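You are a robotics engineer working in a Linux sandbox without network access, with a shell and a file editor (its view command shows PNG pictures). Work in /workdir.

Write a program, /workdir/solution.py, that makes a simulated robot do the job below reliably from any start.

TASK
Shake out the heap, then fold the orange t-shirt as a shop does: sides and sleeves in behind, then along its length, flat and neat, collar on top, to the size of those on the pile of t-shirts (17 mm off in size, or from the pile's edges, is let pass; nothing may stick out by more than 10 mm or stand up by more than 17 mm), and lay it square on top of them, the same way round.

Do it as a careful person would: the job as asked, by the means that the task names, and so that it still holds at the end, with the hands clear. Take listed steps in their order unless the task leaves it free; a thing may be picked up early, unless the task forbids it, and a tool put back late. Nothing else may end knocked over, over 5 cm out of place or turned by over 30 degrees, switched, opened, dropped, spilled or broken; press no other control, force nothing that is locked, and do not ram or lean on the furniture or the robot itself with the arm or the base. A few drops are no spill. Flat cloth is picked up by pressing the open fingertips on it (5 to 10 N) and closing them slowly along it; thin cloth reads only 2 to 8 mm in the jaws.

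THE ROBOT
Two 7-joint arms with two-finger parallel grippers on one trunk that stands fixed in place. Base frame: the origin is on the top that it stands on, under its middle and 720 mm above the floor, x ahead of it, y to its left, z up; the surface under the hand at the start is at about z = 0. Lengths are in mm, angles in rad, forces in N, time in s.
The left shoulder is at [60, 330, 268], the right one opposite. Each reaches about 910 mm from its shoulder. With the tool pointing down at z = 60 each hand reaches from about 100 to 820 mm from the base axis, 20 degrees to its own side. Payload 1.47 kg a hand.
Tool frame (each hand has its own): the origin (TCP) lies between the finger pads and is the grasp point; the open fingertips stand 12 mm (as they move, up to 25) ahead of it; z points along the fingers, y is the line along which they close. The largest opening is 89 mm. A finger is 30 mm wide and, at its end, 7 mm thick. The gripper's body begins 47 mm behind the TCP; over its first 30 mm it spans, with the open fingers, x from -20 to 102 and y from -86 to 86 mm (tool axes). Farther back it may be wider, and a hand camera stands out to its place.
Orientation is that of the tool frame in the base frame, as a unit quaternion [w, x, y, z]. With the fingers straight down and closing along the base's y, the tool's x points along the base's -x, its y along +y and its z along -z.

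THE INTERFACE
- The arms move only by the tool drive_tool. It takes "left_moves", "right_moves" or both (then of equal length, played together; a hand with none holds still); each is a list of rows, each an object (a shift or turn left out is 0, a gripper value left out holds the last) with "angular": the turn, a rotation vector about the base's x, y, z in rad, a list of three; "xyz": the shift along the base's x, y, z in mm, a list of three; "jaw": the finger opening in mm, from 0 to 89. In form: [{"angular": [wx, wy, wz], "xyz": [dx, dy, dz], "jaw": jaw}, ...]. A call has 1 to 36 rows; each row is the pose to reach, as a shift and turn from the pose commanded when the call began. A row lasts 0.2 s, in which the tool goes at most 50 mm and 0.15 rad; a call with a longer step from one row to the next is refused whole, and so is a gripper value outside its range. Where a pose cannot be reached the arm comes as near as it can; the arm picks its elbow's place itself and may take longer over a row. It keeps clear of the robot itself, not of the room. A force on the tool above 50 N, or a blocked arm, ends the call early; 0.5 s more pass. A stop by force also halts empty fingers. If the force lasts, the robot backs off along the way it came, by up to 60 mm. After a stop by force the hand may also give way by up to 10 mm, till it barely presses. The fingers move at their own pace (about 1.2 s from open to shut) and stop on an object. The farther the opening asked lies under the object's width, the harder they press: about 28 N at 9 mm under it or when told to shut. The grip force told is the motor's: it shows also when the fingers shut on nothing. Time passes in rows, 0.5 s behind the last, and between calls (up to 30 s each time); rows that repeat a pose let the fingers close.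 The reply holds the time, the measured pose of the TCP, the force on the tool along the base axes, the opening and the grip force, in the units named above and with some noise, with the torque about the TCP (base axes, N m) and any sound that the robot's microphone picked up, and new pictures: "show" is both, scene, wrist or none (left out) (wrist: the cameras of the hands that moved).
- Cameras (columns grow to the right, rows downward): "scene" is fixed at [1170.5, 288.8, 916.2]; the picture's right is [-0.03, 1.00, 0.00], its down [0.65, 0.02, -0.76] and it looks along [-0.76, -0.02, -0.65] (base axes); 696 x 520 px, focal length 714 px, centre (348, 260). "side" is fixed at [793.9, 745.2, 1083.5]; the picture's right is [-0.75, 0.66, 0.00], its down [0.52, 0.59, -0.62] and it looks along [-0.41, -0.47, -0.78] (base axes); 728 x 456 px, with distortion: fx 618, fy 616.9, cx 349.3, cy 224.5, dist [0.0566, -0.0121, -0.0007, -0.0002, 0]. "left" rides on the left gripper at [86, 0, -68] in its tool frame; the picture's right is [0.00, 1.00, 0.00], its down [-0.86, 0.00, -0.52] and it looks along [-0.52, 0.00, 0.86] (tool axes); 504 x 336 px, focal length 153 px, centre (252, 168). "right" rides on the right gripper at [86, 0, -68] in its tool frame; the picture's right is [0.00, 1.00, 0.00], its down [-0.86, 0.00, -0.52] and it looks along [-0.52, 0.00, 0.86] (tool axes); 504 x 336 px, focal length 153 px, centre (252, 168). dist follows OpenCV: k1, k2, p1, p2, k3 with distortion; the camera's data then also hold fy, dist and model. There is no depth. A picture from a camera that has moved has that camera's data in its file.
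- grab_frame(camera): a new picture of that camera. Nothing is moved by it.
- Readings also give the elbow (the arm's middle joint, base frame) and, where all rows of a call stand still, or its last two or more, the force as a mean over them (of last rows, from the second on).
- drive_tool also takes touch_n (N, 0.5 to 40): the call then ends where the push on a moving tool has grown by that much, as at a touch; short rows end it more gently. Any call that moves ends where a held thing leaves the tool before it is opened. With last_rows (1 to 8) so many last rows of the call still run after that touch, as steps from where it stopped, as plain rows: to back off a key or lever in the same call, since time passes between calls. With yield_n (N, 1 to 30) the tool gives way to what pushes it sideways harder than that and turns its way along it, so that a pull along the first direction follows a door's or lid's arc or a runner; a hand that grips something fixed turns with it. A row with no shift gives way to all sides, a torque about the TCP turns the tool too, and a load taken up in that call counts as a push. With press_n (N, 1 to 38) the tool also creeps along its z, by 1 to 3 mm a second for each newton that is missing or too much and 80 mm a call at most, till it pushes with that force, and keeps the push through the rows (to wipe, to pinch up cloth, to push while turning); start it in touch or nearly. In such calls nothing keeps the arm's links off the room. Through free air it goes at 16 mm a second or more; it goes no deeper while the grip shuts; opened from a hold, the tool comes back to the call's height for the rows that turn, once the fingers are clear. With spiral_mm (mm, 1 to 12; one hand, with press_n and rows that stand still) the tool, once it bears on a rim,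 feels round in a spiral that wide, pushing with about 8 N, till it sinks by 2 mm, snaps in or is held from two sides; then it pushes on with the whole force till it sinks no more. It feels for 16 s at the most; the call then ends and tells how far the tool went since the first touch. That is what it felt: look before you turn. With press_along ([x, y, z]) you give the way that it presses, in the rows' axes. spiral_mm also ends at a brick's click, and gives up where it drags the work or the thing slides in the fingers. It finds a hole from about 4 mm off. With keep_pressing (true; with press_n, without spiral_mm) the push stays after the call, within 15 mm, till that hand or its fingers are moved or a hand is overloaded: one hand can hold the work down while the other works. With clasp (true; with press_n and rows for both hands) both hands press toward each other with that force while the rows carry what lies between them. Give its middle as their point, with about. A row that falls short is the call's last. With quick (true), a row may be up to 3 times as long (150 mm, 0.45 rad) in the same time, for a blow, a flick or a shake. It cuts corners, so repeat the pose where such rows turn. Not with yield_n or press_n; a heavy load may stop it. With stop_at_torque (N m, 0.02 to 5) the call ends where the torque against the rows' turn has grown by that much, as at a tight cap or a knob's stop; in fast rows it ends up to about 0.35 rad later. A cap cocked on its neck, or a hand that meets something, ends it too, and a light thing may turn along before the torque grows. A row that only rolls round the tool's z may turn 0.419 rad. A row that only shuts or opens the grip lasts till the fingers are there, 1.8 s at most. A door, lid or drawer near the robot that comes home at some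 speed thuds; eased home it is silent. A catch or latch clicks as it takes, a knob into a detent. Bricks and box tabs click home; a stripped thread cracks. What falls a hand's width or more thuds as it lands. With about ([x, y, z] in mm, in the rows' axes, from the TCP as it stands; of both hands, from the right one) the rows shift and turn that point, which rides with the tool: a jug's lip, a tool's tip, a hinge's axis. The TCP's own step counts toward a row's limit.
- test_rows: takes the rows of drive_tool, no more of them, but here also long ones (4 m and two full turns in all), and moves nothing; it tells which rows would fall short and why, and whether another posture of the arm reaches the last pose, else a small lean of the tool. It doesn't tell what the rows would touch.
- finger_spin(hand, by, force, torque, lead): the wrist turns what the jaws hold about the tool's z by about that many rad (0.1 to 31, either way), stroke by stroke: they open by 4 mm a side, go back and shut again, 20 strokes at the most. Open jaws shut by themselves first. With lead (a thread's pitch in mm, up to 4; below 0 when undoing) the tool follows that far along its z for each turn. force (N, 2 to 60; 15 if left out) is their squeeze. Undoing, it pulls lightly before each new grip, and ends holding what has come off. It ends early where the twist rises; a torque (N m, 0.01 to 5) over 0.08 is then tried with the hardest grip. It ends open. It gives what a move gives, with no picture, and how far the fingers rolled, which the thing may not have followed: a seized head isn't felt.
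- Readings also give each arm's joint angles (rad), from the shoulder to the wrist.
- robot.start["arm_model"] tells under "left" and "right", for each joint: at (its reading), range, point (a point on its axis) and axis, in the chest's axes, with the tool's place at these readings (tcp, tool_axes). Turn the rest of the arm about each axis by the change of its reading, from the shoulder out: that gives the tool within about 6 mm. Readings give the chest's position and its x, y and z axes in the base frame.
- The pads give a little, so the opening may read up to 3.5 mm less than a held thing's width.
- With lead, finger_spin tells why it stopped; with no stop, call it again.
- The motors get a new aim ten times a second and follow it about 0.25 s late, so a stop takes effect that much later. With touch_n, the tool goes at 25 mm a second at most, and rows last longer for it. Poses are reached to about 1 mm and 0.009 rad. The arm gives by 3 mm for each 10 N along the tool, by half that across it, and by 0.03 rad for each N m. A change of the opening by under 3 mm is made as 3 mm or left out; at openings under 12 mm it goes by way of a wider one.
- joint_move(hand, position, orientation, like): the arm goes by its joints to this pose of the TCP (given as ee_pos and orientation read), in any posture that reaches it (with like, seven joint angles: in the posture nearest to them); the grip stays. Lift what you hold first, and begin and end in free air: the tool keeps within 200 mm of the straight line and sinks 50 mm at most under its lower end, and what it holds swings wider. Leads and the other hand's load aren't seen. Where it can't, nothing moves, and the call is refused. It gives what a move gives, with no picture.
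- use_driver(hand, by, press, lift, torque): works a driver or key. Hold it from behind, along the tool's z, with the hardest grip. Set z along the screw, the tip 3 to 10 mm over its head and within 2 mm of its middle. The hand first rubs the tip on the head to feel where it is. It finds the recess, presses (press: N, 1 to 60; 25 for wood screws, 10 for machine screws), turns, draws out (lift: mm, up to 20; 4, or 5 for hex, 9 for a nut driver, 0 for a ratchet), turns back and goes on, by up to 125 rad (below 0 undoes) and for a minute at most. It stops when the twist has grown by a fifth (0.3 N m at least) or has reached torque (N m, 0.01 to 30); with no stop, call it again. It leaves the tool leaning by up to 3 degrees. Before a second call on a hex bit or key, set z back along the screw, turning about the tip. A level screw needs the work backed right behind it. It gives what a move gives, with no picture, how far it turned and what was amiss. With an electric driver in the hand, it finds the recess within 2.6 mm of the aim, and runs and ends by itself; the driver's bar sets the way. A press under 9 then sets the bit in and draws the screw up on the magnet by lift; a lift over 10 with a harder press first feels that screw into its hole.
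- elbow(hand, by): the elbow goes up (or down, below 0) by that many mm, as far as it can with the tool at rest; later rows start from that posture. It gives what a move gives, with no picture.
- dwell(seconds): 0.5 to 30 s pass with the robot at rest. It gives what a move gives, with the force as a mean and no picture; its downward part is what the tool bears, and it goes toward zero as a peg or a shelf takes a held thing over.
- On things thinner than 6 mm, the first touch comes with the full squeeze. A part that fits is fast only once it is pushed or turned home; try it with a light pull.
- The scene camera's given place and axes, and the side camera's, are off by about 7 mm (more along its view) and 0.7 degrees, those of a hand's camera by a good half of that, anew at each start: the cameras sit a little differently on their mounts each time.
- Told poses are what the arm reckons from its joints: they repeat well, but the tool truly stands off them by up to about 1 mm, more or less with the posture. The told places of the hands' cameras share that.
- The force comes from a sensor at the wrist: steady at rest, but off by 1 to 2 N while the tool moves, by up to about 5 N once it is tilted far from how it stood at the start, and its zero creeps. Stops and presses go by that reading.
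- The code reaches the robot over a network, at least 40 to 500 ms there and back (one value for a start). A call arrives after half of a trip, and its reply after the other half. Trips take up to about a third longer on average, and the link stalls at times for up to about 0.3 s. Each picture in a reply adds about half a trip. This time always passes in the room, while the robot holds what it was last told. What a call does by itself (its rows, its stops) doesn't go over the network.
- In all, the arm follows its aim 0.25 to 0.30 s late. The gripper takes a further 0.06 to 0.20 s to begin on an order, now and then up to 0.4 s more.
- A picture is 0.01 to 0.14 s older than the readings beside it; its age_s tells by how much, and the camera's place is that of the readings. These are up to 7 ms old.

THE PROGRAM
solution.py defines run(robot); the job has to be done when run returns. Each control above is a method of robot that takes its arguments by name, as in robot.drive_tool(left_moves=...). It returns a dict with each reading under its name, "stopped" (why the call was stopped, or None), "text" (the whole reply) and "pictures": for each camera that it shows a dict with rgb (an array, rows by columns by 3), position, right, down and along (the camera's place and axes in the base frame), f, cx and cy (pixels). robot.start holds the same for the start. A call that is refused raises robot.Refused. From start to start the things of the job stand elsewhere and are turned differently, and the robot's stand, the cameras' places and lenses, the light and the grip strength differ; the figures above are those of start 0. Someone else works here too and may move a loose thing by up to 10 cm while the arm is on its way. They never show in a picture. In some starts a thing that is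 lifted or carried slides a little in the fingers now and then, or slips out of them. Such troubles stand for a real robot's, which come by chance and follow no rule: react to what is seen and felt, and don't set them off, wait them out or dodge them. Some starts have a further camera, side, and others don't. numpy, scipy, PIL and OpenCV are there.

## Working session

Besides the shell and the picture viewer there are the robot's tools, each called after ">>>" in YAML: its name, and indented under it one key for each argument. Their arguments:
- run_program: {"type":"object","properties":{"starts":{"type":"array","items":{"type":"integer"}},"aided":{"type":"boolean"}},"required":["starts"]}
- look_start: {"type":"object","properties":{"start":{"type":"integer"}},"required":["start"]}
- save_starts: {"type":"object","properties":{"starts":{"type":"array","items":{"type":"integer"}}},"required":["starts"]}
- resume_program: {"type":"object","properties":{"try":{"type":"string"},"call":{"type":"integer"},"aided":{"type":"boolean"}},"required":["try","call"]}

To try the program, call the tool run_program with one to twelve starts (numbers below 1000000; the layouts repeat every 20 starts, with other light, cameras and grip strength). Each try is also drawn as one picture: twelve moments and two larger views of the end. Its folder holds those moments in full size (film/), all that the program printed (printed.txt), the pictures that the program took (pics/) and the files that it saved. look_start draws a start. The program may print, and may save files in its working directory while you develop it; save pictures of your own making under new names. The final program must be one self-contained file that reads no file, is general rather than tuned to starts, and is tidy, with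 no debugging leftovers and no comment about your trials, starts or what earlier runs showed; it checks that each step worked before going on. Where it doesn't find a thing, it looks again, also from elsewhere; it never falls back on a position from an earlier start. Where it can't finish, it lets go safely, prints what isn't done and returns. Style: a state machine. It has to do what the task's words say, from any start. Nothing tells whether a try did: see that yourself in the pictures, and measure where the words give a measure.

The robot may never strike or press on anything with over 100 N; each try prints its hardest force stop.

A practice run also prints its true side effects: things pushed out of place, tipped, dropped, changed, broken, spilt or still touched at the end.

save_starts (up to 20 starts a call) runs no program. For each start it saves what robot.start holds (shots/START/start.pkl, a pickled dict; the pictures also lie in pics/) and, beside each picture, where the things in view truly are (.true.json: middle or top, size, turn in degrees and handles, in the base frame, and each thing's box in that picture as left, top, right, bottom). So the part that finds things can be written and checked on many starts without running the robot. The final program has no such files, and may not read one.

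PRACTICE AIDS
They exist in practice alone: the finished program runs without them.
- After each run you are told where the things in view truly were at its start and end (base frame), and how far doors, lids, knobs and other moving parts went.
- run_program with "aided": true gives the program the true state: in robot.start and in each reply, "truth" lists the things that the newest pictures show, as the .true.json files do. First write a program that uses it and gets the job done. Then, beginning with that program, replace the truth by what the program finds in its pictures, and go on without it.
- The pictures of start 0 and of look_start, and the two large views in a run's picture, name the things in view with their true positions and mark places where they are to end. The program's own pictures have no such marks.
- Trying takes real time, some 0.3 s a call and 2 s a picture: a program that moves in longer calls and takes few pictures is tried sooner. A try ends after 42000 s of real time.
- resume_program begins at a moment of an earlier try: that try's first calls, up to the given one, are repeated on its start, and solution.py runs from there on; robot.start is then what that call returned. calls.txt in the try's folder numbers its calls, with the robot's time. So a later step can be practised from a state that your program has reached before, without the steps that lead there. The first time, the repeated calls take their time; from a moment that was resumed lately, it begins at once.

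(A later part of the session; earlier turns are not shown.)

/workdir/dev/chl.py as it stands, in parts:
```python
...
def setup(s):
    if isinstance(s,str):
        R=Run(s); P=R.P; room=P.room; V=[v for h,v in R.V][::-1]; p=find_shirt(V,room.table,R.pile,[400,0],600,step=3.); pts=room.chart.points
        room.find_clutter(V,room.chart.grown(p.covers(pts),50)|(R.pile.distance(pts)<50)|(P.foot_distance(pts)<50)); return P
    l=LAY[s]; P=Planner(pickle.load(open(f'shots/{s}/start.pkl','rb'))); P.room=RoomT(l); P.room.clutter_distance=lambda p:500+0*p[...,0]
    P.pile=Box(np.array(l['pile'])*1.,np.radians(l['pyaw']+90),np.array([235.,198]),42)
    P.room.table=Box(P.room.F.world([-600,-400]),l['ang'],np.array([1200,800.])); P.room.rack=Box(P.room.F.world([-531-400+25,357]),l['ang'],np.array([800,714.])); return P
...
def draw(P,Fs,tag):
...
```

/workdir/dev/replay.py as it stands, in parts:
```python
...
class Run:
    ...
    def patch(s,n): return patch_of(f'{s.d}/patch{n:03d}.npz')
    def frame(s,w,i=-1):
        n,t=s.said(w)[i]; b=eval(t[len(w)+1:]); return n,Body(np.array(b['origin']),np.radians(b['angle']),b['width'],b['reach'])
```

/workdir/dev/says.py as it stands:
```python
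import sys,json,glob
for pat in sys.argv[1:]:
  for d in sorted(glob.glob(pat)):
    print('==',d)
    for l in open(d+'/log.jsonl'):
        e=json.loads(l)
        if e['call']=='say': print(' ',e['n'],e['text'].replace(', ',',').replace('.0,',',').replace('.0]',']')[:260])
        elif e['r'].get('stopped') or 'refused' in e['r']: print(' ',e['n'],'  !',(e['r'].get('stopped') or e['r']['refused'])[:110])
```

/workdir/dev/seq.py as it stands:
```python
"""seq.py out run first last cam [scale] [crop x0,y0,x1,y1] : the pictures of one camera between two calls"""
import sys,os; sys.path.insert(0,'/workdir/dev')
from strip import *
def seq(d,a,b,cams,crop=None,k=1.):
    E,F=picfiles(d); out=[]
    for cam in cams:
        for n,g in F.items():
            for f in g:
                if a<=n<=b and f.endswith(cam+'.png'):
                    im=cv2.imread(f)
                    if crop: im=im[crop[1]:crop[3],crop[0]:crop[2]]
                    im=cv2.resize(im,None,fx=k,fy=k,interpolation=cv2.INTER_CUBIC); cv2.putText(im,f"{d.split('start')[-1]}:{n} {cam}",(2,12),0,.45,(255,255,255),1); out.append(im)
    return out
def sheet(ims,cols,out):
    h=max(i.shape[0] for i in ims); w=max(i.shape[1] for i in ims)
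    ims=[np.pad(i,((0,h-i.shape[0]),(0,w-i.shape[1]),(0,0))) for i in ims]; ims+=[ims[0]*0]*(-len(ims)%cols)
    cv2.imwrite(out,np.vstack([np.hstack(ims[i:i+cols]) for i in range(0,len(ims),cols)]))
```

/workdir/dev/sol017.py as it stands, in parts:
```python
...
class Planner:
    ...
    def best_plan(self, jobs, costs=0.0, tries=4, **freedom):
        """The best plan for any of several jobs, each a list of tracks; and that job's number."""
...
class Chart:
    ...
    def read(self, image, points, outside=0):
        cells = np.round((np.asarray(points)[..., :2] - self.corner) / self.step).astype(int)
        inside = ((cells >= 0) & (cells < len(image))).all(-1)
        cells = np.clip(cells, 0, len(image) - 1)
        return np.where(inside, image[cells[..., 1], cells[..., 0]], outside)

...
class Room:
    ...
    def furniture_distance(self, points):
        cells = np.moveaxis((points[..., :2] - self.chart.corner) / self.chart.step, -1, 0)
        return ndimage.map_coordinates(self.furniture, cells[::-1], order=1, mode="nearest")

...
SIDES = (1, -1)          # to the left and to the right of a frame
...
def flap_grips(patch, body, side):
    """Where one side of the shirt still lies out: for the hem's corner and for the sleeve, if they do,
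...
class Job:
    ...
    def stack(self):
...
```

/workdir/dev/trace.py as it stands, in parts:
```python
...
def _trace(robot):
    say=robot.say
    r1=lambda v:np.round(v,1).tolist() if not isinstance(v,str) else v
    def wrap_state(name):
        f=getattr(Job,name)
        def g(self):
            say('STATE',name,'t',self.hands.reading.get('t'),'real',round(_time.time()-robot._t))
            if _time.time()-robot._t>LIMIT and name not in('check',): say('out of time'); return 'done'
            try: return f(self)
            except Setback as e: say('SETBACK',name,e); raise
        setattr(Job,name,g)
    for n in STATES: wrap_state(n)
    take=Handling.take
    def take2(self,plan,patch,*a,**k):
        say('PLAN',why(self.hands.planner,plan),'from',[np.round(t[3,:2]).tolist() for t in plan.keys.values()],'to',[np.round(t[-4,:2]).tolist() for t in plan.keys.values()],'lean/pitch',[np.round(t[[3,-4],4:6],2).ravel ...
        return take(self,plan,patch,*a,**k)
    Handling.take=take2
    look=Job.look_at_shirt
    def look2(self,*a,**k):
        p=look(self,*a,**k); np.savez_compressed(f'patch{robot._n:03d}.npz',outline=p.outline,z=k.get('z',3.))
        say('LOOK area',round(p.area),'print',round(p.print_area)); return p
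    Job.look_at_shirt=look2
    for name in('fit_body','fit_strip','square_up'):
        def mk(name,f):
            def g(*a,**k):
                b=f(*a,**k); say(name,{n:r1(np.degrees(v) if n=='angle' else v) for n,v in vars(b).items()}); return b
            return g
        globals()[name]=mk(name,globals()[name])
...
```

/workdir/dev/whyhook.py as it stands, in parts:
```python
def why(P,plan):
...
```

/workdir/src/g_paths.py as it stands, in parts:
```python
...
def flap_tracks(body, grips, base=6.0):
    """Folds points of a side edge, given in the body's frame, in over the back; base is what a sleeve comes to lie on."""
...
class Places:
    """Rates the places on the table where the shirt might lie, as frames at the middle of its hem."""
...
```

```bash
cd /workdir; cat src/d_see.py src/e_move.py
```

```text
# ---------------------------------------------------------------- seeing

FLOOR_Z = -720.0
PILE_TOP = 42.0
ORANGE = 0.41            # redness half way between the table's and the shirt's


class Camera:
    """The place and lens with which a picture was taken."""

    def __init__(self, picture):
        self.told = {name: value for name, value in picture.items() if name != "rgb"}
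        self.remount(np.zeros(6))

    def remount(self, error):
        """Corrects the camera's told place by a shift and a turn in its own axes."""
        axes = np.array([self.told[name] for name in ("right", "down", "along")], float)
        self.position = np.array(self.told["position"], float) + error[:3] @ axes
        self.axes = Rotation.from_rotvec(error[3:]).as_matrix() @ axes

    def project(self, points):
        p = self.told
        local = (np.asarray(points, np.float32) - self.position.astype(np.float32)) @ self.axes.T.astype(np.float32)
        flat = local[..., :2] / np.maximum(local[..., 2:], 1.0)
        seen = local[..., 2] > 1.0
        if p.get("dist") is not None:
            k1, k2, p1, p2, k3 = p["dist"]
            x, y, r2 = flat[..., 0], flat[..., 1], np.minimum((flat ** 2).sum(-1), 4)
            flat = flat * (1 + r2 * (k1 + r2 * (k2 + r2 * k3)))[..., None] + np.stack(
                [2 * p1 * x * y + p2 * (r2 + 2 * x * x), p1 * (r2 + 2 * y * y) + 2 * p2 * x * y], -1)
            seen &= r2 < 1.5
        pixels = flat * np.float32([p["f"], p.get("fy") or p["f"]]) + np.float32([p["cx"] - 0.5, p["cy"] - 0.5])
        return np.where(seen[..., None], np.clip(pixels, -10, 5000), -10).astype(np.float32)

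    def on_table(self, pixels):
        """Where the rays of a hand camera's pixels meet the table's plane."""
        p = self.told
        rays = at_height((pixels - [p["cx"] - 0.5, p["cy"] - 0.5]) / p["f"], 1.0) @ self.axes
        return self.position[:2] - rays[:, :2] * self.position[2] / rays[:, 2:]


class View(Camera):
    """A picture, sorted by colour against the table's green."""

    def __init__(self, picture):
        super().__init__(picture)
        rgb = cv2.GaussianBlur(np.asarray(picture["rgb"], np.float32), (0, 0), 0.6) + 4
        red, blue = np.log(rgb[..., 0] / rgb[..., 1]), np.log(rgb[..., 2] / rgb[..., 1])
        green = (red < -0.12) & (blue < 0) & (blue > -0.5) & (rgb[..., 1] > 50)
        cast = (np.median(red[green]), np.median(blue[green])) if green.sum() > 1500 else (-0.26, -0.23)
        red, blue, lit = red - cast[0], blue - cast[1], rgb.max(-1) > 42
        self.greenness = rgb[..., 1] - rgb[..., 0]
        self.brightness = rgb.mean(-1)
        self.redness = np.where(lit, red + 0.5 * blue, 0.2).astype(np.float32)
        self.table = lit & (red < 0.13) & (np.abs(blue) < 0.2) & (red + blue < 0.24)
        self.yellow = lit & (red > 0.15) & (blue < -0.3) & (self.redness < 0.3)
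        self.pale = (rgb.max(-1) > 90) & (red > 0.12) & (blue < -0.04) & (self.redness < 0.36)
        self.grey = lit & (red > 0.14) & (blue > 0.06) & (self.redness < ORANGE)

    def sample(self, image, pixels, outside=0.0):
        return cv2.remap(np.asarray(image, np.float32), pixels, None, cv2.INTER_LINEAR, borderValue=outside)


class Chart:
    """A square grid on a level plane, on which pictures are laid as seen from straight above."""

    def __init__(self, centre, reach, step):
        self.corner, self.step = np.asarray(centre, float) - reach, step
        ticks = np.arange(0, 2 * reach, step, dtype=np.float32)
        self.points = np.stack(np.meshgrid(ticks, ticks), -1) + self.corner.astype(np.float32)

    def read(self, image, points, outside=0):
        cells = np.round((np.asarray(points)[..., :2] - self.corner) / self.step).astype(int)
        inside = ((cells >= 0) & (cells < len(image))).all(-1)
        cells = np.clip(cells, 0, len(image) - 1)
        return np.where(inside, image[cells[..., 1], cells[..., 0]], outside)

    def disc(self, mm):
        return cv2.getStructuringElement(cv2.MORPH_ELLIPSE, (2 * int(mm / self.step) + 1,) * 2)

    def grown(self, mask, mm):
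        return cv2.dilate(mask.astype(np.uint8), self.disc(mm)) > 0

    def shrunk(self, mask, mm):
        return ~self.grown(~mask, mm)

    def opened(self, mask, mm):
        return self.grown(self.shrunk(mask, mm), mm)

    def closed(self, mask, mm):
        return self.shrunk(self.grown(mask, mm), mm)

    def blob(self, mask):
        """The largest patch of a mask with its holes filled, and its outline; None if there is none."""
        contours, _ = cv2.findContours(mask.astype(np.uint8), cv2.RETR_EXTERNAL, cv2.CHAIN_APPROX_NONE)
        contour = max(contours, key=cv2.contourArea, default=None)
        if contour is None or cv2.contourArea(contour) * self.step ** 2 < 2000:
            return None
        filled = cv2.drawContours(np.zeros(mask.shape, np.uint8), [contour], -1, 1, -1) > 0
        return Patch(self, filled, contour[:, 0] * self.step + self.corner)


@dataclass
class Patch:
    """A thing's shape from above."""
    chart: Chart
    mask: np.ndarray
    outline: np.ndarray
    print_mask: np.ndarray = None
    z: float = 0.0

    @property
    def spot(self):
        low, high = self.outline.min(0), self.outline.max(0)
        return (low + high) / 2, (high - low).max()

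    @property
    def area(self):
        return self.mask.sum() * self.chart.step ** 2

    @property
    def centre(self):
        return self.chart.points[self.mask].mean(0).astype(float)

    @property
    def print_area(self):
        return self.print_mask.sum() * self.chart.step ** 2

    def covers(self, points):
        return self.chart.read(self.mask, points) > 0

    def extent(self, frame, stations, axis, sign):
        """How far the shape reaches along one of a frame's axes, at stations on the other; NaN where it is absent."""
        ticks = np.arange(-600, 600, 1.0)
        local = np.stack(np.broadcast_arrays(ticks * sign, np.asarray(stations, float)[:, None]), -1)
        inside = self.covers(frame.world(local[..., ::-1] if axis else local))
        return np.where(inside.any(1), sign * (ticks[-1 - inside[:, ::-1].argmax(1)] + 0.5), np.nan)


def fit_line(stations, values):
    """Offset and slope of a line through most of the values."""
    stations, values = np.asarray(stations, float)[np.isfinite(values)], values[np.isfinite(values)]
    if len(values) < 3:
        raise Setback("an edge of the shirt is not to be seen")
    i, j = np.triu_indices(len(values), max(1, len(values) // 4))
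    slope = np.median((values[j] - values[i]) / (stations[j] - stations[i]))
    return np.median(values - slope * stations), slope


def square_up(patch, angle):
    """The rectangle of a folded shirt, from its two long edges and its ends."""
    frame = Frame(patch.centre, angle)
    for _ in range(2):
        ahead = frame.local(patch.outline)[:, 0]
        stations = np.linspace(ahead.min() + 25, ahead.max() - 45, 20)
        (left, left_slope), (right, right_slope) = (fit_line(stations, patch.extent(frame, stations, 1, s)) for s in (1, -1))
        frame = Frame(frame.world([0, (left + right) / 2]), frame.angle + np.arctan((left_slope + right_slope) / 2))
    across = np.linspace(-0.4, 0.4, 33) * (left - right)
    front = np.nanpercentile(patch.extent(frame, across, 0, 1), 92)
    back = np.nanmedian(patch.extent(frame, across, 0, -1))
    return Box(frame.world([(front + back) / 2, 0]), frame.angle, np.array([front - back, left - right]))


def collar_sign(patch, box):
    """Above 0 if the neck and the sloping shoulders are at the box's front end, below 0 if at its back."""
    across = np.linspace(-0.44, 0.44, 23) * box.size[1]
    ends = [sign * patch.extent(box, across, 0, sign) for sign in (1, -1)]
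    neck, middle, shoulder = (np.abs(np.abs(across) / box.size[1] - share) < 0.05 for share in (0.27, 0.0, 0.44))
    front, back = (2 * np.nanmean(end[neck]) - np.nanmean(end[middle]) - np.nanmean(end[shoulder]) for end in ends)
    return front - back


def locate_pile(views, table):
    """Roughly where the pile's yellow top shirt lies."""
    chart = Chart(table.origin, 750, 5.0)
    yellow = sum(view.sample(view.yellow, view.project(at_height(chart.points, PILE_TOP))) for view in views)
    top = chart.blob(chart.opened((yellow > 1.5) & (table.distance(chart.points) < 0), 25))
    if top is None:
        raise Setback("the pile is not to be seen")
    return top.centre


def find_pile(view, near):
    """The face of the pile's top shirt, and the pile as a box that points where its collars point; None for what is not seen."""
    chart = Chart(near, 260, 1.0)
    pixels = view.project(at_height(chart.points, PILE_TOP - 8))
    top = chart.blob(chart.opened(view.sample(view.yellow, pixels) > 0.5, 4))
    if top is None or not 20000 < top.area < 70000:
        return top, None
    top.z = PILE_TOP - 8
    _, (a, b), degrees = cv2.minAreaRect(top.outline.astype(np.float32))
    angle = np.radians(degrees) + (np.pi / 2 if b > a else 0)
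    box = square_up(top, angle)
    box = square_up(top, box.angle + (np.pi if collar_sign(top, box) < 0 else 0))
    box.top = PILE_TOP
    return top, box if top.area > 0.86 * box.size.prod() and 1.08 < box.size[0] / box.size[1] < 1.4 else None


def find_shirt(views, table, pile, near, reach=480, z=3.0, step=1.5):
    """The orange shirt on the table, from the first view; the others fill in what it can't see
    and cut off what stands up and so hides the table behind it."""
    chart = Chart(near, reach, step)
    shape = chart.points.shape[:2]
    cloth, pale, known, bare = (np.zeros(shape, bool) for _ in range(4))
    for view in views:
        pixels = view.project(at_height(chart.points, z))
        own_cloth, own_pale = view.sample(view.redness, pixels) > ORANGE, view.sample(view.pale, pixels) > 0.5
        own_bare = view.sample(view.table, pixels) > 0.5
        beyond = view.position[:2] + (chart.points - view.position[:2]) * view.position[2] / (view.position[2] - z)
        own_cloth &= table.distance(beyond) < -3
        cloth |= own_cloth & ~known
        pale |= own_pale & ~known
        known |= chart.closed(own_cloth | own_pale | own_bare, 5)
        bare |= chart.shrunk(own_bare, 5 + z / 2)
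    cloth &= ~bare
    inlaid = chart.opened(pale & chart.closed(cloth, 30) & (pile.distance(chart.points) > 25), 3)
    patch = chart.blob(chart.opened(cloth | chart.closed(cloth | inlaid, 3) & chart.grown(inlaid, 6), 3))
    if patch is not None:
        patch.print_mask, patch.z = pale & chart.shrunk(patch.mask, 6), z
    return patch


class Room:
    """The table's outline, other things on it, the furniture beside it, and the hand cameras' true places on their mounts."""

    def __init__(self, views):
        self.mounts = {hand: np.zeros(6) for hand in HANDS}
        self.edge_points = []
        self.table = self._rough_table([view for _, view in views])
        for reach in (45, 20):
            self.edge_points = []
            for hand, view in views:
                self._measure_edges(hand, view, reach)
            self._adjust()
            for hand, view in views:
                view.remount(self.mounts[hand])
        self.chart = Chart([200, 0], 1100, 10.0)
        self.furniture = ndimage.distance_transform_edt(~self._find_furniture([view for _, view in views]), 10.0) - 5
        self.clutter = None

    def find_clutter(self, views, known):
        """Marks those parts of the table that no view shows bare and that no known thing accounts for."""
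        pixels = [view.project(at_height(self.chart.points, 0)) for view in views]
        bare = np.any([view.sample(view.table, p) > 0.5 for view, p in zip(views, pixels)], 0)
        taken = self.chart.opened(~bare & ~known & (self.table.distance(self.chart.points) < -10), 10)
        taken[0, 0] = True
        self.clutter = ndimage.distance_transform_edt(~taken, 10.0) - ndimage.distance_transform_edt(taken, 10.0)

    def clutter_distance(self, points):
        return self.chart.read(self.clutter, points, 500.0)

    def furniture_distance(self, points):
        cells = np.moveaxis((points[..., :2] - self.chart.corner) / self.chart.step, -1, 0)
        return ndimage.map_coordinates(self.furniture, cells[::-1], order=1, mode="nearest")

    def add(self, hand, view):
        view.remount(self.mounts[hand])
        self._measure_edges(hand, view, 14)
        self._adjust()
        view.remount(self.mounts[hand])

    @staticmethod
    def _rough_table(views):
        chart = Chart([0, 0], 1300, 6.0)
        green, other = (np.zeros(chart.points.shape[:2]) for _ in range(2))
        for view in views:
            pixels = view.project(at_height(chart.points, 0))
            green += view.sample(view.table, pixels)
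            other += view.sample(view.redness > ORANGE, pixels)
        top = chart.blob(chart.opened((green > 0.5) & (green > other), 20))
        if top is None:
            raise Setback("the table is not to be seen")
        edge = top.outline[chart.read(cv2.dilate(other, chart.disc(20)), top.outline) > 0.5]

        def rectangle(angle):
            local = Frame(np.zeros(2), angle).local(top.outline)
            low, high = np.percentile(local, [2, 98], 0)
            return Box(Frame(np.zeros(2), angle).world((low + high) / 2), angle, high - low)

        return max(map(rectangle, np.radians(np.arange(0, 90, 0.5))),
                   key=lambda box: np.exp(-(box.distance(edge) / 15) ** 2).sum())

    def _sides(self, spacing):
        """For each side of the table: its number, points along it, and the way out."""
        corners = self.table.corners()
        for side, (a, b) in enumerate(zip(corners, np.roll(corners, -1, 0))):
            yield side, np.linspace(a, b, int(length(b - a) / spacing) + 1), left_of(unit(b - a))

    def _measure_edges(self, hand, view, reach):
        across = np.arange(-reach - 12, reach + 13.0)
        for side, points, outward in self._sides(20):
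            points = points[2:-2][length(points[2:-2] - view.position[:2]) < 1.4 * view.position[2]]
            if len(points) == 0:
                continue
            pixels = view.project(at_height(points[:, None] + across[:, None] * outward, 0))
            profile = view.sample(view.greenness, pixels, np.nan)
            inner, outer = profile[:, :7].mean(1), profile[:, -7:].mean(1)
            clean = ((view.sample(view.table, pixels)[:, :7].min(1) > 0.9) & np.isfinite(profile).all(1)
                     & (view.sample(view.redness, pixels)[:, -7:].min(1) > ORANGE))
            share = np.clip((profile - outer[:, None]) / np.maximum(inner - outer, 1)[:, None], 0.2, 0.8)
            crossing = across[0] - 0.5 + ((share - 0.2) / 0.6).sum(1)
            if clean.sum() < 8:
                continue
            stations = length(points - points[0])
            offset, slope = fit_line(stations[clean], crossing[clean])
            straight = clean & (np.abs(crossing - offset - slope * stations) < 1.5)
            if straight.sum() >= max(8, 0.6 * clean.sum()) and abs(slope) < 0.04:
                ends = np.flatnonzero(straight)[[0, -1]]
                found = points[ends] + (offset + slope * stations[ends, None]) * outward
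                self.edge_points.append((hand, Camera(view.told), side, view.project(at_height(found, 0)).astype(float)))

    def _adjust(self):
        """Fits the table's sides and both mounts so that all pictures agree on the table's edges."""
        outward = self.table.angle + np.array([0, -0.5, 1, 0.5]) * np.pi
        offsets = direction(outward) @ self.table.origin + self.table.size[[0, 1, 0, 1]] / 2
        spread = np.tile([3.0] * 3 + [0.006] * 3, 2)

        def misses(x):
            found = []
            for hand, camera, side, pixels in self.edge_points:
                camera.remount((x[5:] * spread).reshape(2, 6)[HANDS.index(hand)])
                normal = direction(outward[side] + x[4] / 500)
                found.append((camera.on_table(pixels) @ normal - offsets[side] - x[side]) / 1.2)
            found = np.concatenate(found + [[]])
            return np.concatenate([x[5:], x[:5] / 100, found / (1 + found ** 2 / 4) ** 0.25])

        guess = np.concatenate([np.zeros(5), np.concatenate([self.mounts[hand] for hand in HANDS]) / spread])
        x = least_squares(misses, guess, max_nfev=12).x
        misses(x)
        self.mounts = dict(zip(HANDS, (x[5:] * spread).reshape(2, 6)))
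        reach, angle = offsets + x[:4], self.table.angle + x[4] / 500
        middle = Frame(np.zeros(2), angle).world([(reach[0] - reach[2]) / 2, (reach[3] - reach[1]) / 2])
        self.table = Box(middle, angle, np.array([reach[0] + reach[2], reach[1] + reach[3]]))

    def _find_furniture(self, views):
        """Everything beyond those stretches of the table's edge beside which no picture shows the floor,
        and a hand's width more, since furniture overhangs its feet."""
        blocked = np.zeros(self.chart.points.shape[:2], bool)
        away = np.arange(20, 400, 20.0)
        for _, points, outward in self._sides(10):
            free = np.zeros(len(points), bool)
            floor = at_height(points[:, None] + away[:, None] * outward, FLOOR_Z)
            for view in views:
                pixels = view.project(floor)
                passing = view.position + (floor - view.position) * view.position[2] / (view.position[2] - FLOOR_Z)
                redness = view.sample(view.redness, pixels, np.nan)
                visible = (self.table.distance(passing) > 12) & np.isfinite(redness)
                free |= (visible.sum(1) >= 4) & (((redness > ORANGE) & visible).sum(1) > 0.75 * visible.sum(1))
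            free = ndimage.minimum_filter(ndimage.median_filter(free, 9, mode="nearest"), 35, mode="nearest")
            offset = self.chart.points - points[0]
            place = np.round(offset @ unit(points[-1] - points[0]) / length(points[1] - points[0])).astype(int)
            blocked |= (offset @ outward > 0) & ~free[np.clip(place, 0, len(free) - 1)] & (place >= 0) & (place < len(free))
        return blocked


# ---------------------------------------------------------------- moving

FAST, STEADY, SLOW = 48.0, 32.0, 16.0     # mm in a row
WIDE = 89.0
PRESS = 7.0
HOVER = 130.0
CAMERA_PLACE = np.array([86.0, 0.0, -68.0])                          # of a hand's camera, in the tool frame
CAMERA_AXES = np.array([[0, 1, 0], [-0.86, 0, -0.52], [-0.52, 0, 0.86]])    # its right, down and along


class Hands:
    """The two hands: their readings, paths of rows, and travel through free air."""

    def __init__(self, robot, planner):
        self.robot, self.planner, self.reading = robot, planner, dict(robot.start)
        self.force_zero = {hand: np.zeros(3) for hand in HANDS}

    def joints(self, hand):
        return np.array(self.reading[hand + "_joint angles"], float)

    def width(self, hand):
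        return float(self.reading[hand + "_width"])

    def force(self, hand):
        return np.array(self.reading[hand + "_wrist_force"], float) - self.force_zero[hand]

    def pose(self, hand):
        """The pose that the hand is told to hold: where it presses, a little below where it is."""
        w, x, y, z = self.reading[hand + "_orientation"]
        give = max(self.force(hand)[2] - 1.0, 0.0) / 2.2
        return np.array(self.reading[hand + "_ee_pos"], float) - give * UP, Rotation.from_quat([x, y, z, w]).as_matrix()

    def fingertips(self, hand):
        position, turn = self.pose(hand)
        return position + TIP * turn[:, 2] - corner_drop(turn, self.width(hand)) * UP

    def drive(self, rows, **options):
        """One call of rows; returns why it was stopped, if it was."""
        try:
            reply = self.robot.drive_tool(**{hand + "_moves": moves for hand, moves in rows.items()}, **options)
        except self.robot.Refused as refusal:
            raise Setback(f"a move was refused ({refusal})")
        self.reading.update(reply)
        return reply["stopped"]

    def set_jaws(self, opening, hands=HANDS):
        hands = [hand for hand in hands if abs(self.width(hand) - opening) > 3.5]
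        if hands:
            self.drive({hand: [{"jaw": float(opening)}] for hand in hands})

    def _leg(self, hand, start, end, count):
        """Poses from the key start, or from where the hand is, to the key end."""
        arm = self.planner.arms[hand]
        if start is not None:
            return tool_poses(arm, np.linspace(start, end, count + 1))
        (position, turn), (last_position, last_turn) = self.pose(hand), tool_poses(arm, end)
        shares = np.linspace(0, 1, count + 1)[:, None]
        return (position + shares * (last_position - position),
                rotation_matrices(shares * rotation_vectors(last_turn @ turn.T)) @ turn)

    def follow(self, keys, paces, **options):
        """Takes the hands through their keys, each at its pace; returns why it was stopped."""
        rows, most_turn = {hand: [] for hand in keys}, 0.4 if options.get("quick") else 0.135
        for i, pace in enumerate(np.broadcast_to(paces, len(next(iter(keys.values()))))):
            for count in range(1, 200):
                legs = {hand: self._leg(hand, k[i - 1] if i else None, k[i], count) for hand, k in keys.items()}
                if all(length(np.diff(p, axis=0)).max() <= pace
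                       and length(rotation_vectors(r[1:] @ np.swapaxes(r[:-1], 1, 2))).max() <= most_turn for p, r in legs.values()):
                    break
            for hand, (positions, turns) in legs.items():
                rows[hand] += [(position, turn, keys[hand][i, 7]) for position, turn in zip(positions[1:], turns[1:])]
        origins = {hand: self.pose(hand) for hand in keys}
        for first in range(0, len(rows[next(iter(keys))]), 36):
            call = {hand: [] for hand in keys}
            for hand, (origin, facing) in list(origins.items()):
                for position, turn, jaw in rows[hand][first:first + 36]:
                    call[hand].append({"xyz": (position - origin).tolist(), "jaw": float(jaw),
                                       "angular": rotation_vectors(turn @ facing.T).tolist()})
                    origins[hand] = position, turn
            stopped = self.drive(call, **options)
            if stopped:
                return stopped
        return None

    def shake(self, swing, times, hands=HANDS):
        rows = [{"xyz": [float(v) for v in swing]}, {"xyz": [0.0, 0.0, 0.0]}] * times
        return self.drive({hand: rows for hand in hands}, quick=True)

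    def press(self, hands):
        """Presses the open fingertips on the cloth."""
        for least in (4.5, 4.5, 4.5, 3.0, 2.5):
            light = [hand for hand in hands if not least < self.force(hand)[2] < 12]
            if not light:
                return
            self.drive({hand: [{}] * 3 for hand in light}, press_n=PRESS, press_along=[0.0, 0.0, -1.0])
        raise Setback("the fingertips find nothing to press on")

    def rise(self, height):
        """Takes hands that are lower than this straight up."""
        lifts = {hand: height - self.fingertips(hand)[2] for hand in HANDS if self.fingertips(hand)[2] < height - 15}
        if lifts:
            shares = np.linspace(0, 1, int(max(lifts.values()) / FAST) + 2)[1:]
            self.drive({hand: [{"xyz": [0.0, 0.0, float(lift * share)]} for share in shares] for hand, lift in lifts.items()})

    def way_to(self, goals):
        return self.planner.route({hand: self.joints(hand) for hand in HANDS}, goals)

    def travel(self, goals):
        """Takes the empty hands through free air to these postures."""
        legs, margin = self.way_to(goals)
        if margin < TIGHTEST:
            raise Setback("the arms have no clear way")
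        for hand, posture in legs:
            self._joint_move(hand, posture)
        self.force_zero = {hand: np.array(self.reading[hand + "_wrist_force"], float) for hand in HANDS}

    def _joint_move(self, hand, posture, splits=2):
        (position,), (turn,) = self.planner.arms[hand].pose(posture[None])
        x, y, z, w = Rotation.from_matrix(turn).as_quat()
        try:
            reply = self.robot.joint_move(hand=hand, position=position.tolist(), like=posture.tolist(),
                                          orientation=[float(v) for v in (w, x, y, z)])
        except self.robot.Refused as refusal:
            if not splits:
                raise Setback(f"the {hand} arm can't get there ({refusal})")
            self._joint_move(hand, (self.joints(hand) + posture) / 2, splits - 1)
            return self._joint_move(hand, posture, splits - 1)
        self.reading.update(reply)
        if reply["stopped"] or length(self.pose(hand)[0] - position) > 15:
            raise Setback(f"the {hand} arm did not arrive ({reply['stopped']})")


class Eyes:
    """Takes pictures from suitable places and keeps what is known of the room."""

    def __init__(self, robot, hands, planner):
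        self.robot, self.hands, self.planner = robot, hands, planner
        self.room = None

    def snap(self, hand):
        view = View(self.robot.grab_frame(camera=hand)["pictures"][hand])
        if self.room is not None:
            self.room.add(hand, view)
        return view

    def survey(self):
        """Looks all round from above; learns the room and returns the views."""
        self.hands.rise(400)
        self.hands.set_jaws(WIDE)
        views, self.room = [], None
        for turn, pitch in ((-1.4, 0.0), (1.3, 0.15), (-0.5, 0.55), (0.3, 0.4)):
            self.hands.travel({hand: self.planner.posture(hand, self.planner.lookout(hand, turn=turn, pitch=pitch)[None])[0]
                               for hand in HANDS})
            views += [(hand, self.snap(hand)) for hand in HANDS]
        self.room = self.planner.room = Room(views)
        return [view for _, view in views[::-1]]

    def look(self, centre, size):
        """Views of a spot: first from straight above it, then from where the other hand waits."""
        height, back = np.clip(0.75 * size + 150, 300, 520), max(0.5 * size - 130, 0) + 25
        facings, pitches, backs = (part.ravel() for part in np.meshgrid(np.arange(8) * np.pi / 4, (0.55, 0.25), (back, back + 130)))
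        keys = key(centre - backs[:, None] * direction(facings), height - 124, facings - np.pi / 2, pitch=pitches, free=1)
        rim = at_height(centre + (0.55 * size + 20) * direction(np.arange(12) * np.pi / 6), 0)

        def merit(plan):
            (hand,) = plan.keys
            (position,), (turn,) = self.planner.arms[hand].pose(plan.starts[hand][None])
            camera = position + turn @ CAMERA_PLACE
            right, down, along = CAMERA_AXES @ turn.T @ (rim - camera).T
            cut_off = np.max([np.abs(right) - 1.5 * along, -down - along, down - 0.3 * along], 0).clip(0).max()
            return (worth(plan.margin) - 0.5 * cut_off - 0.1 * length(camera[:2] - centre)
                    - 3 * np.abs(plan.starts[hand][[2, 4, 6]]).sum())

        plans = [plan for options in self.planner.options([keys[:, None]], turns=(0.0,)) for plan in options]
        plan = self.reachable(sorted((plan for plan in plans if plan.margin >= TIGHTEST), key=merit, reverse=True)[:8])
        self.hands.travel(plan.starts)
        self.hands.set_jaws(WIDE)
        (hand,) = plan.keys
        return [self.snap(hand), self.snap(other_hand(hand))]

    def reachable(self, plans):
        for plan in plans:
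            if self.hands.way_to(plan.starts)[1] >= TIGHTEST:
                return plan
        raise Setback("no hand gets above the spot to look at")
```

```bash
cd /workdir; cat dev/whyhook.py; cat > /tmp/s2.py <<'E'
exec(open('/workdir/dev/chl.py').read())
ims=[]
for d,n in (('runs/017_start46',82),('runs/017_start34',79),('runs/017_start57',80)):
    P=setup(d); R=Run(d); p=R.patch(n); m,B=R.frame('fit_strip',0); pl=Places(P)
    side=[s for s in SIDES if flap_grips(p,B,s)][0]; parts=flap_grips(p,B,side)
    print(d,side,[[ (np.round(g).tolist(),round(c)) for g,c in part] for part in parts])
    for a in parts[0][:4:1]:
        for b in parts[1][:1]+parts[1][3:5]:
            plan=P.best_plan([flap_tracks(B,[a[0],b[0]],12)],tries=2)[0]; print('  ',a[0].round(),b[0].round(),why(P,plan),flush=True)
    im=draw(P,[B],d[-2:]); h=lambda p:np.round(np.stack([(500-np.asarray(p)[...,1])/2.5,(850-np.asarray(p)[...,0])/2.5],-1)).astype('i4')
    yy,xx=np.mgrid[:400,:400]; pts=np.stack([850-yy*2.5,500-xx*2.5],-1); im[P.room.furniture_distance(pts)<0]=(120,120,160)
    cv2.polylines(im,[h(p.outline)],True,(0,100,255),1); ims.append(im)
cv2.imwrite('view/a.png',np.hstack(ims))
E
timeout 550 python3 /tmp/s2.py
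```

```text
def why(P,plan):
    out=[]; B={h:P.arms[h].balls(q) for h,q in plan.starts.items()}; K=np.array(list(plan.keys.values())); c=np.maximum(steps_between(K,30.,.13),1)
    for h,k in plan.keys.items():
        m,_,b=P.rate(h,k[None],c); B[h]=b[0]; m=m[0]; at=np.interp(np.arange(len(m)),np.concatenate([[0],np.cumsum(c)]),np.arange(len(c)+1))
        for j,n in enumerate('joint self post table room pile miss'.split()):
            if m[:,j].min()<4: out.append(f'{h[0]}:{n} {m[:,j].min():.0f}@{at[m[:,j].argmin()]:.1f}')
    v=P.between_arms(B)
    if v.min()<4: out.append(f'arms {v.min():.0f}@{at[v.argmin()]:.1f}')
    return f"{plan.margin:.0f}/{plan.cost:.0f} {''.join(h[0] for h in plan.keys)} "+' '.join(out)
runs/017_start46 -1 [[([30.0, -158.0], 0), ([55.0, -158.0], 4), ([85.0, -160.0], 8), ([120.0, -162.0], 14)], [([325.0, -208.0], 0), ([305.0, -205.0], 3), ([343.0, -200.0], 3), ([287.0, -202.0], 6), ([361.0, -191.0], 9), ([269.0, -200.0], 8), ([379.0, -181.0], 18)]]
   [  30. -158.] [ 325. -208.] -27/2 rl l:room -27@0.4
   [  30. -158.] [ 287. -202.] 14/2 rl 
   [  30. -158.] [ 361. -191.] -29/2 rl l:room -29@0.2
   [  55. -158.] [ 325. -208.] -27/2 rl l:room -27@0.4
   [  55. -158.] [ 287. -202.] 14/1 rl 
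   [  55. -158.] [ 361. -191.] -29/2 rl l:room -29@0.2
   [  85. -160.] [ 325. -208.] -27/2 rl l:room -27@0.4
   [  85. -160.] [ 287. -202.] 12/2 rl 
   [  85. -160.] [ 361. -191.] -29/2 rl l:room -29@0.2
   [ 120. -162.] [ 325. -208.] -19/6 rl l:room -23@3.0
   [ 120. -162.] [ 287. -202.] -24/3 rl l:table 0@6.0 l:room -24@0.4 arms 4@5.8
   [ 120. -162.] [ 361. -191.] -26/2 rl l:room -26@0.2
runs/017_start34 -1 [[([30.0, -158.0], 0), ([55.0, -158.0], 4), ([85.0, -160.0], 8), ([120.0, -162.0], 14)], [([308.0, -217.0], 0), ([288.0, -216.0], 3), ([326.0, -208.0], 3), ([270.0, -208.0], 6), ([344.0, -203.0], 8), ([252.0, -190.0], 18), ([362.0, -195.0], 15)]]
   [  30. -158.] [ 308. -217.] 13/2 rl 
   [  30. -158.] [ 270. -208.] -24/164 lr r:pile -8@6.0 arms -24@0.0
   [  30. -158.] [ 344. -203.] -17/1 rl l:room -17@0.4
   [  55. -158.] [ 308. -217.] 13/2 rl 
   [  55. -158.] [ 270. -208.] -18/150 lr r:pile -6@6.0 arms -18@0.0
   [  55. -158.] [ 344. -203.] -17/1 rl l:room -17@0.4
   [  85. -160.] [ 308. -217.] 11/3 rl 
   [  85. -160.] [ 270. -208.] -191/125 lr l:pile -7@6.0 r:joint -177@9.0 r:room -6@9.0 r:pile -47@6.0 r:miss -191@5.8 arms -40@9.0
   [  85. -160.] [ 344. -203.] -17/2 rl l:room -17@0.4
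   [ 120. -162.] [ 308. -217.] 12/4 rl 
   [ 120. -162.] [ 270. -208.] -13/104 lr l:pile 1@8.0 r:pile -8@6.0 arms -13@0.0
   [ 120. -162.] [ 344. -203.] -17/3 rl r:pile -3@8.0 l:room -17@0.4
runs/017_start57 -1 [[([30.0, -152.0], 0), ([55.0, -154.0], 4), ([85.0, -154.0], 8), ([120.0, -156.0], 14)], [([322.0, -164.0], 0), ([302.0, -164.0], 3), ([340.0, -164.0], 3), ([284.0, -162.0], 6), ([358.0, -166.0], 5), ([266.0, -162.0], 8), ([376.0, -164.0], 8)]]
   [  30. -152.] [ 322. -164.] 13/1 rl 
   [  30. -152.] [ 284. -162.] 14/1 rl 
   [  30. -152.] [ 358. -166.] -34/2 rl l:room -34@0.6
   [  55. -154.] [ 322. -164.] 13/1 rl 
   [  55. -154.] [ 284. -162.] 14/1 rl 
   [  55. -154.] [ 358. -166.] -34/2 rl l:room -34@0.6
   [  85. -154.] [ 322. -164.] 13/1 rl 
   [  85. -154.] [ 284. -162.] 14/1 rl 
   [  85. -154.] [ 358. -166.] -34/2 rl l:room -34@0.6
   [ 120. -156.] [ 322. -164.] 13/1 rl 
   [ 120. -156.] [ 284. -162.] -23/2 rl l:room -23@0.4
   [ 120. -156.] [ 358. -166.] -34/2 rl l:room -34@0.6
```

View /workdir/view/a.png

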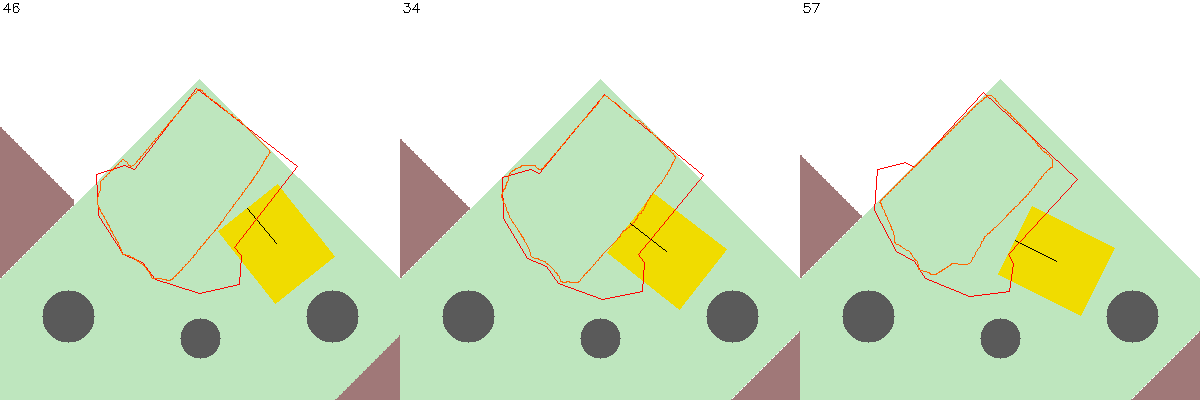

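```bash
cd /workdir; cat dev/stereo.py; python3 dev/says.py 'runs/017_*' | grep -e == -e 'TRUE' | cut -c1-130 | awk '/==/{print;next} {print}' | grep -e == -e z3 -e z57 -e z10 | head -70
```

```text
"""stereo.py out run... : height map of the stacked shirt from the last look and its sidestep"""
import sys; sys.path.insert(0,'/workdir/dev')
from strip import *
from scipy import ndimage as ni
def pile_of(E):
    d=None
    for e in E:
        if e['call']=='say' and e['text'].startswith('square_up'): d=eval(e['text'][10:])
        if e['call']=='say' and e['text'].startswith('STATE inspect'): return np.array(d['origin']),np.radians(d['angle'])
def heights(A,B,c,a,size=300,res=1.5,zs=np.arange(-10,110,2.),win=7):
    def t(p,z):
        g=top(p,c,size,res,z,a).astype('f'); g=np.log(g[...,2]+g[...,1]+8); g=cv2.GaussianBlur(g,(0,0),.8)-cv2.GaussianBlur(g,(0,0),5); return g/np.sqrt(cv2.GaussianBlur(g*g,(0,0),4)+1e-5)
    C=np.array([cv2.GaussianBlur((t(A,z)-t(B,z))**2,(0,0),win) for z in zs]); i=C.argmin(0).clip(1,len(zs)-2); y,x=np.indices(i.shape)
    l,m,r=C[i-1,y,x],C[i,y,x],C[i+1,y,x]; return zs[i]+((l-r)/(2*(l+r-2*m)+1e-9)).clip(-1,1)*(zs[1]-zs[0])
if __name__=='__main__':
  rows=[]
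  for d in sys.argv[2:]:
    E,F=picfiles(d); c,a=pile_of(E); n,state,f,o,z=[l for l in looks(d) if l[1]=='check'][0]; cam=f.split('_')[-1]
    g=[x for k,v in F.items() if k>n for x in v if x.endswith(cam)][0]; A,B=load(f),load(g)
    H=heights(A,B,c,a); im=top(A,c,300,1.5,62,a); r=im.astype('f')+4; m=ni.binary_erosion(ni.binary_fill_holes(ni.binary_opening(np.log(r[...,2]/r[...,1])>.3,iterations=2)),iterations=6); m[:,:38]=m[:,-38:]=m[:22]=m[-22:]=False
    print(d,np.round(np.percentile(H[m],[10,25,50,75,90,99])),'true top',[e['text'].split('top')[-1] for e in E if e['call']=='say' and 'TRUE stacked' in e['text']][:1])
    col=cv2.applyColorMap(((H-40)*255/50).clip(0,255).astype('u1'),cv2.COLORMAP_JET); col[~m]//=4
    rows.append(cv2.resize(np.vstack([im,col]),None,fx=1.5,fy=1.5))
  cv2.imwrite(sys.argv[1],np.hstack(rows))
== runs/017_start122
  63 TRUE z3 [[4,166,3],[-3,-157,3],[295,188,10],[305,-153,11],[424,8,2]] top 34.0 open 0.94
  114 TRUE z10 [[433,59,7],[429,7,3],[310,6,11],[346,-35,17],[443,3,2]] top 39.0 open 0.26
  132 TRUE z57 [[62,19,46],[61,-99,47],[29,30,65],[15,-25,68],[108,-8,43]] top 79.0 open 0.3
== runs/017_start127
  65 TRUE z3 [[5,143,9],[-10,-160,7],[307,153,5],[317,-229,15],[414,5,2]] top 22.0 open 0.94
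  152 TRUE z10 [[414,23,7],[438,-82,12],[342,50,12],[359,26,21],[434,-6,2]] top 47.0 open 0.25
  168 TRUE z57 [[79,85,54],[51,-48,48],[26,-49,61],[17,-53,64],[102,-17,43]] top 84.0 open 0.26
== runs/017_start23
  85 TRUE z3 [[3,149,10],[0,-158,11],[285,208,4],[342,-206,7],[416,18,4]] top 60.0 open 0.89
  147 TRUE z10 [[357,28,7],[358,-23,5],[257,-16,13],[288,-51,21],[380,-4,5]] top 37.0 open 0.27
  163 TRUE z57 [[59,37,50],[51,-31,50],[17,56,55],[61,11,47],[123,26,25]] top 79.0 open 0.3
== runs/017_start34
  63 TRUE z3 [[12,148,3],[2,-166,2],[293,153,10],[320,-172,1],[408,21,2]] top 56.0 open 0.89
  124 TRUE z10 [[413,36,10],[427,-23,5],[340,58,19],[291,-15,14],[424,-11,2]] top 42.0 open 0.25
  143 TRUE z57 [[94,104,38],[45,-24,55],[-12,19,46],[23,-61,54],[100,2,43]] top 85.0 open 0.28
== runs/017_start45
  66 TRUE z3 [[2,163,6],[-3,-139,9],[287,155,9],[333,-203,19],[409,16,2]] top 51.0 open 0.88
  118 TRUE z10 [[254,20,8],[245,-111,17],[198,67,15],[230,-18,22],[299,-21,3]] top 43.0 open 0.27
  134 TRUE z57 [[42,36,46],[28,-51,49],[42,-6,46],[13,-77,56],[115,6,42]] top 82.0 open 0.28
== runs/017_start46
  66 TRUE z3 [[5,161,4],[1,-161,2],[296,167,6],[314,-159,8],[418,19,2]] top 48.0 open 0.9
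  127 TRUE z10 [[358,20,3],[354,-20,4],[268,65,14],[230,-38,16],[375,5,2]] top 41.0 open 0.28
  145 TRUE z57 [[50,48,46],[54,-20,52],[-54,32,57],[6,-60,63],[99,-9,43]] top 79.0 open 0.29
== runs/017_start56
  64 TRUE z3 [[-1,161,12],[11,-157,2],[314,172,9],[316,-164,7],[421,7,2]] top 33.0 open 0.93
  116 TRUE z10 [[290,29,4],[287,-14,4],[232,67,16],[198,-20,14],[304,2,2]] top 42.0 open 0.27
  132 TRUE z57 [[67,42,48],[55,-24,46],[14,21,56],[45,-62,52],[114,9,43]] top 79.0 open 0.29
== runs/017_start57
  65 TRUE z3 [[17,149,2],[1,-167,2],[297,156,1],[327,-171,-73],[412,-1,2]] top 47.0 open 0.87
  130 TRUE z10 [[346,36,16],[370,-32,5],[308,101,4],[270,-58,21],[367,-25,2]] top 43.0 open 0.26
  136 TRUE z10 [[346,36,16],[370,-32,5],[308,101,4],[270,-58,21],[367,-25,2]] top 43.0 open 0.26
  142 TRUE z10 [[346,36,16],[370,-32,5],[308,101,4],[270,-58,21],[367,-25,2]] top 43.0 open 0.26
  159 TRUE z57 [[76,76,44],[42,-30,53],[2,89,54],[47,-91,49],[106,22,43]] top 80.0 open 0.27
== runs/017_start59
  64 TRUE z3 [[0,158,9],[10,-148,2],[291,184,6],[313,-174,8],[417,4,2]] top 47.0 open 0.9
  117 TRUE z10 [[336,26,14],[365,-31,5],[253,17,7],[258,-12,23],[375,-13,2]] top 41.0 open 0.28
  134 TRUE z57 [[74,47,46],[54,-44,55],[3,16,48],[5,-15,71],[114,9,43]] top 80.0 open 0.29
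== runs/017_start69
  64 TRUE z3 [[2,155,8],[5,-164,9],[299,134,9],[313,-151,9],[416,16,2]] top 57.0 open 0.87
  115 TRUE z10 [[279,11,4],[289,-33,5],[203,68,19],[188,-51,16],[289,-7,3]] top 40.0 open 0.26
  132 TRUE z57 [[82,39,53],[61,-18,58],[23,47,61],[28,-62,53],[101,-7,43]] top 82.0 open 0.26
== runs/017_start71
  63 TRUE z3 [[0,152,6],[-7,-162,2],[302,160,8],[305,-190,8],[417,-2,2]] top 34.0 open 0.9
  135 TRUE z10 [[314,39,11],[362,-33,5],[268,15,14],[235,-62,21],[380,-14,2]] top 44.0 open 0.28
  152 TRUE z57 [[65,56,51],[44,-55,53],[-24,41,55],[17,-25,60],[115,9,43]] top 79.0 open 0.3
== runs/017_start75
  63 TRUE z3 [[11,158,11],[6,-153,16],[294,167,8],[344,-209,4],[422,23,8]] top 52.0 open 0.91
  115 TRUE z10 [[275,26,15],[273,-19,19],[185,41,12],[222,-6,35],[315,24,7]] top 42.0 open 0.28
  133 TRUE z57 [[61,37,47],[48,-36,52],[46,-2,45],[6,-39,55],[113,-16,43]] top 77.0 open 0.29
```

```bash
cd /workdir; timeout 550 python3 dev/stereo.py view/a.png runs/017_start{75,56,71,59,69,122} 2>&1 | cut -c1-100
```

```text
runs/017_start75 [62. 69. 73. 75. 76. 79.] true top []
runs/017_start56 [58. 63. 66. 71. 75. 78.] true top []
runs/017_start71 [59. 64. 69. 72. 74. 76.] true top []
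runs/017_start59 [55. 62. 66. 71. 74. 77.] true top []
runs/017_start69 [78. 81. 85. 90. 94. 96.] true top []
runs/017_start122 [53. 59. 63. 67. 71. 73.] true top []
```

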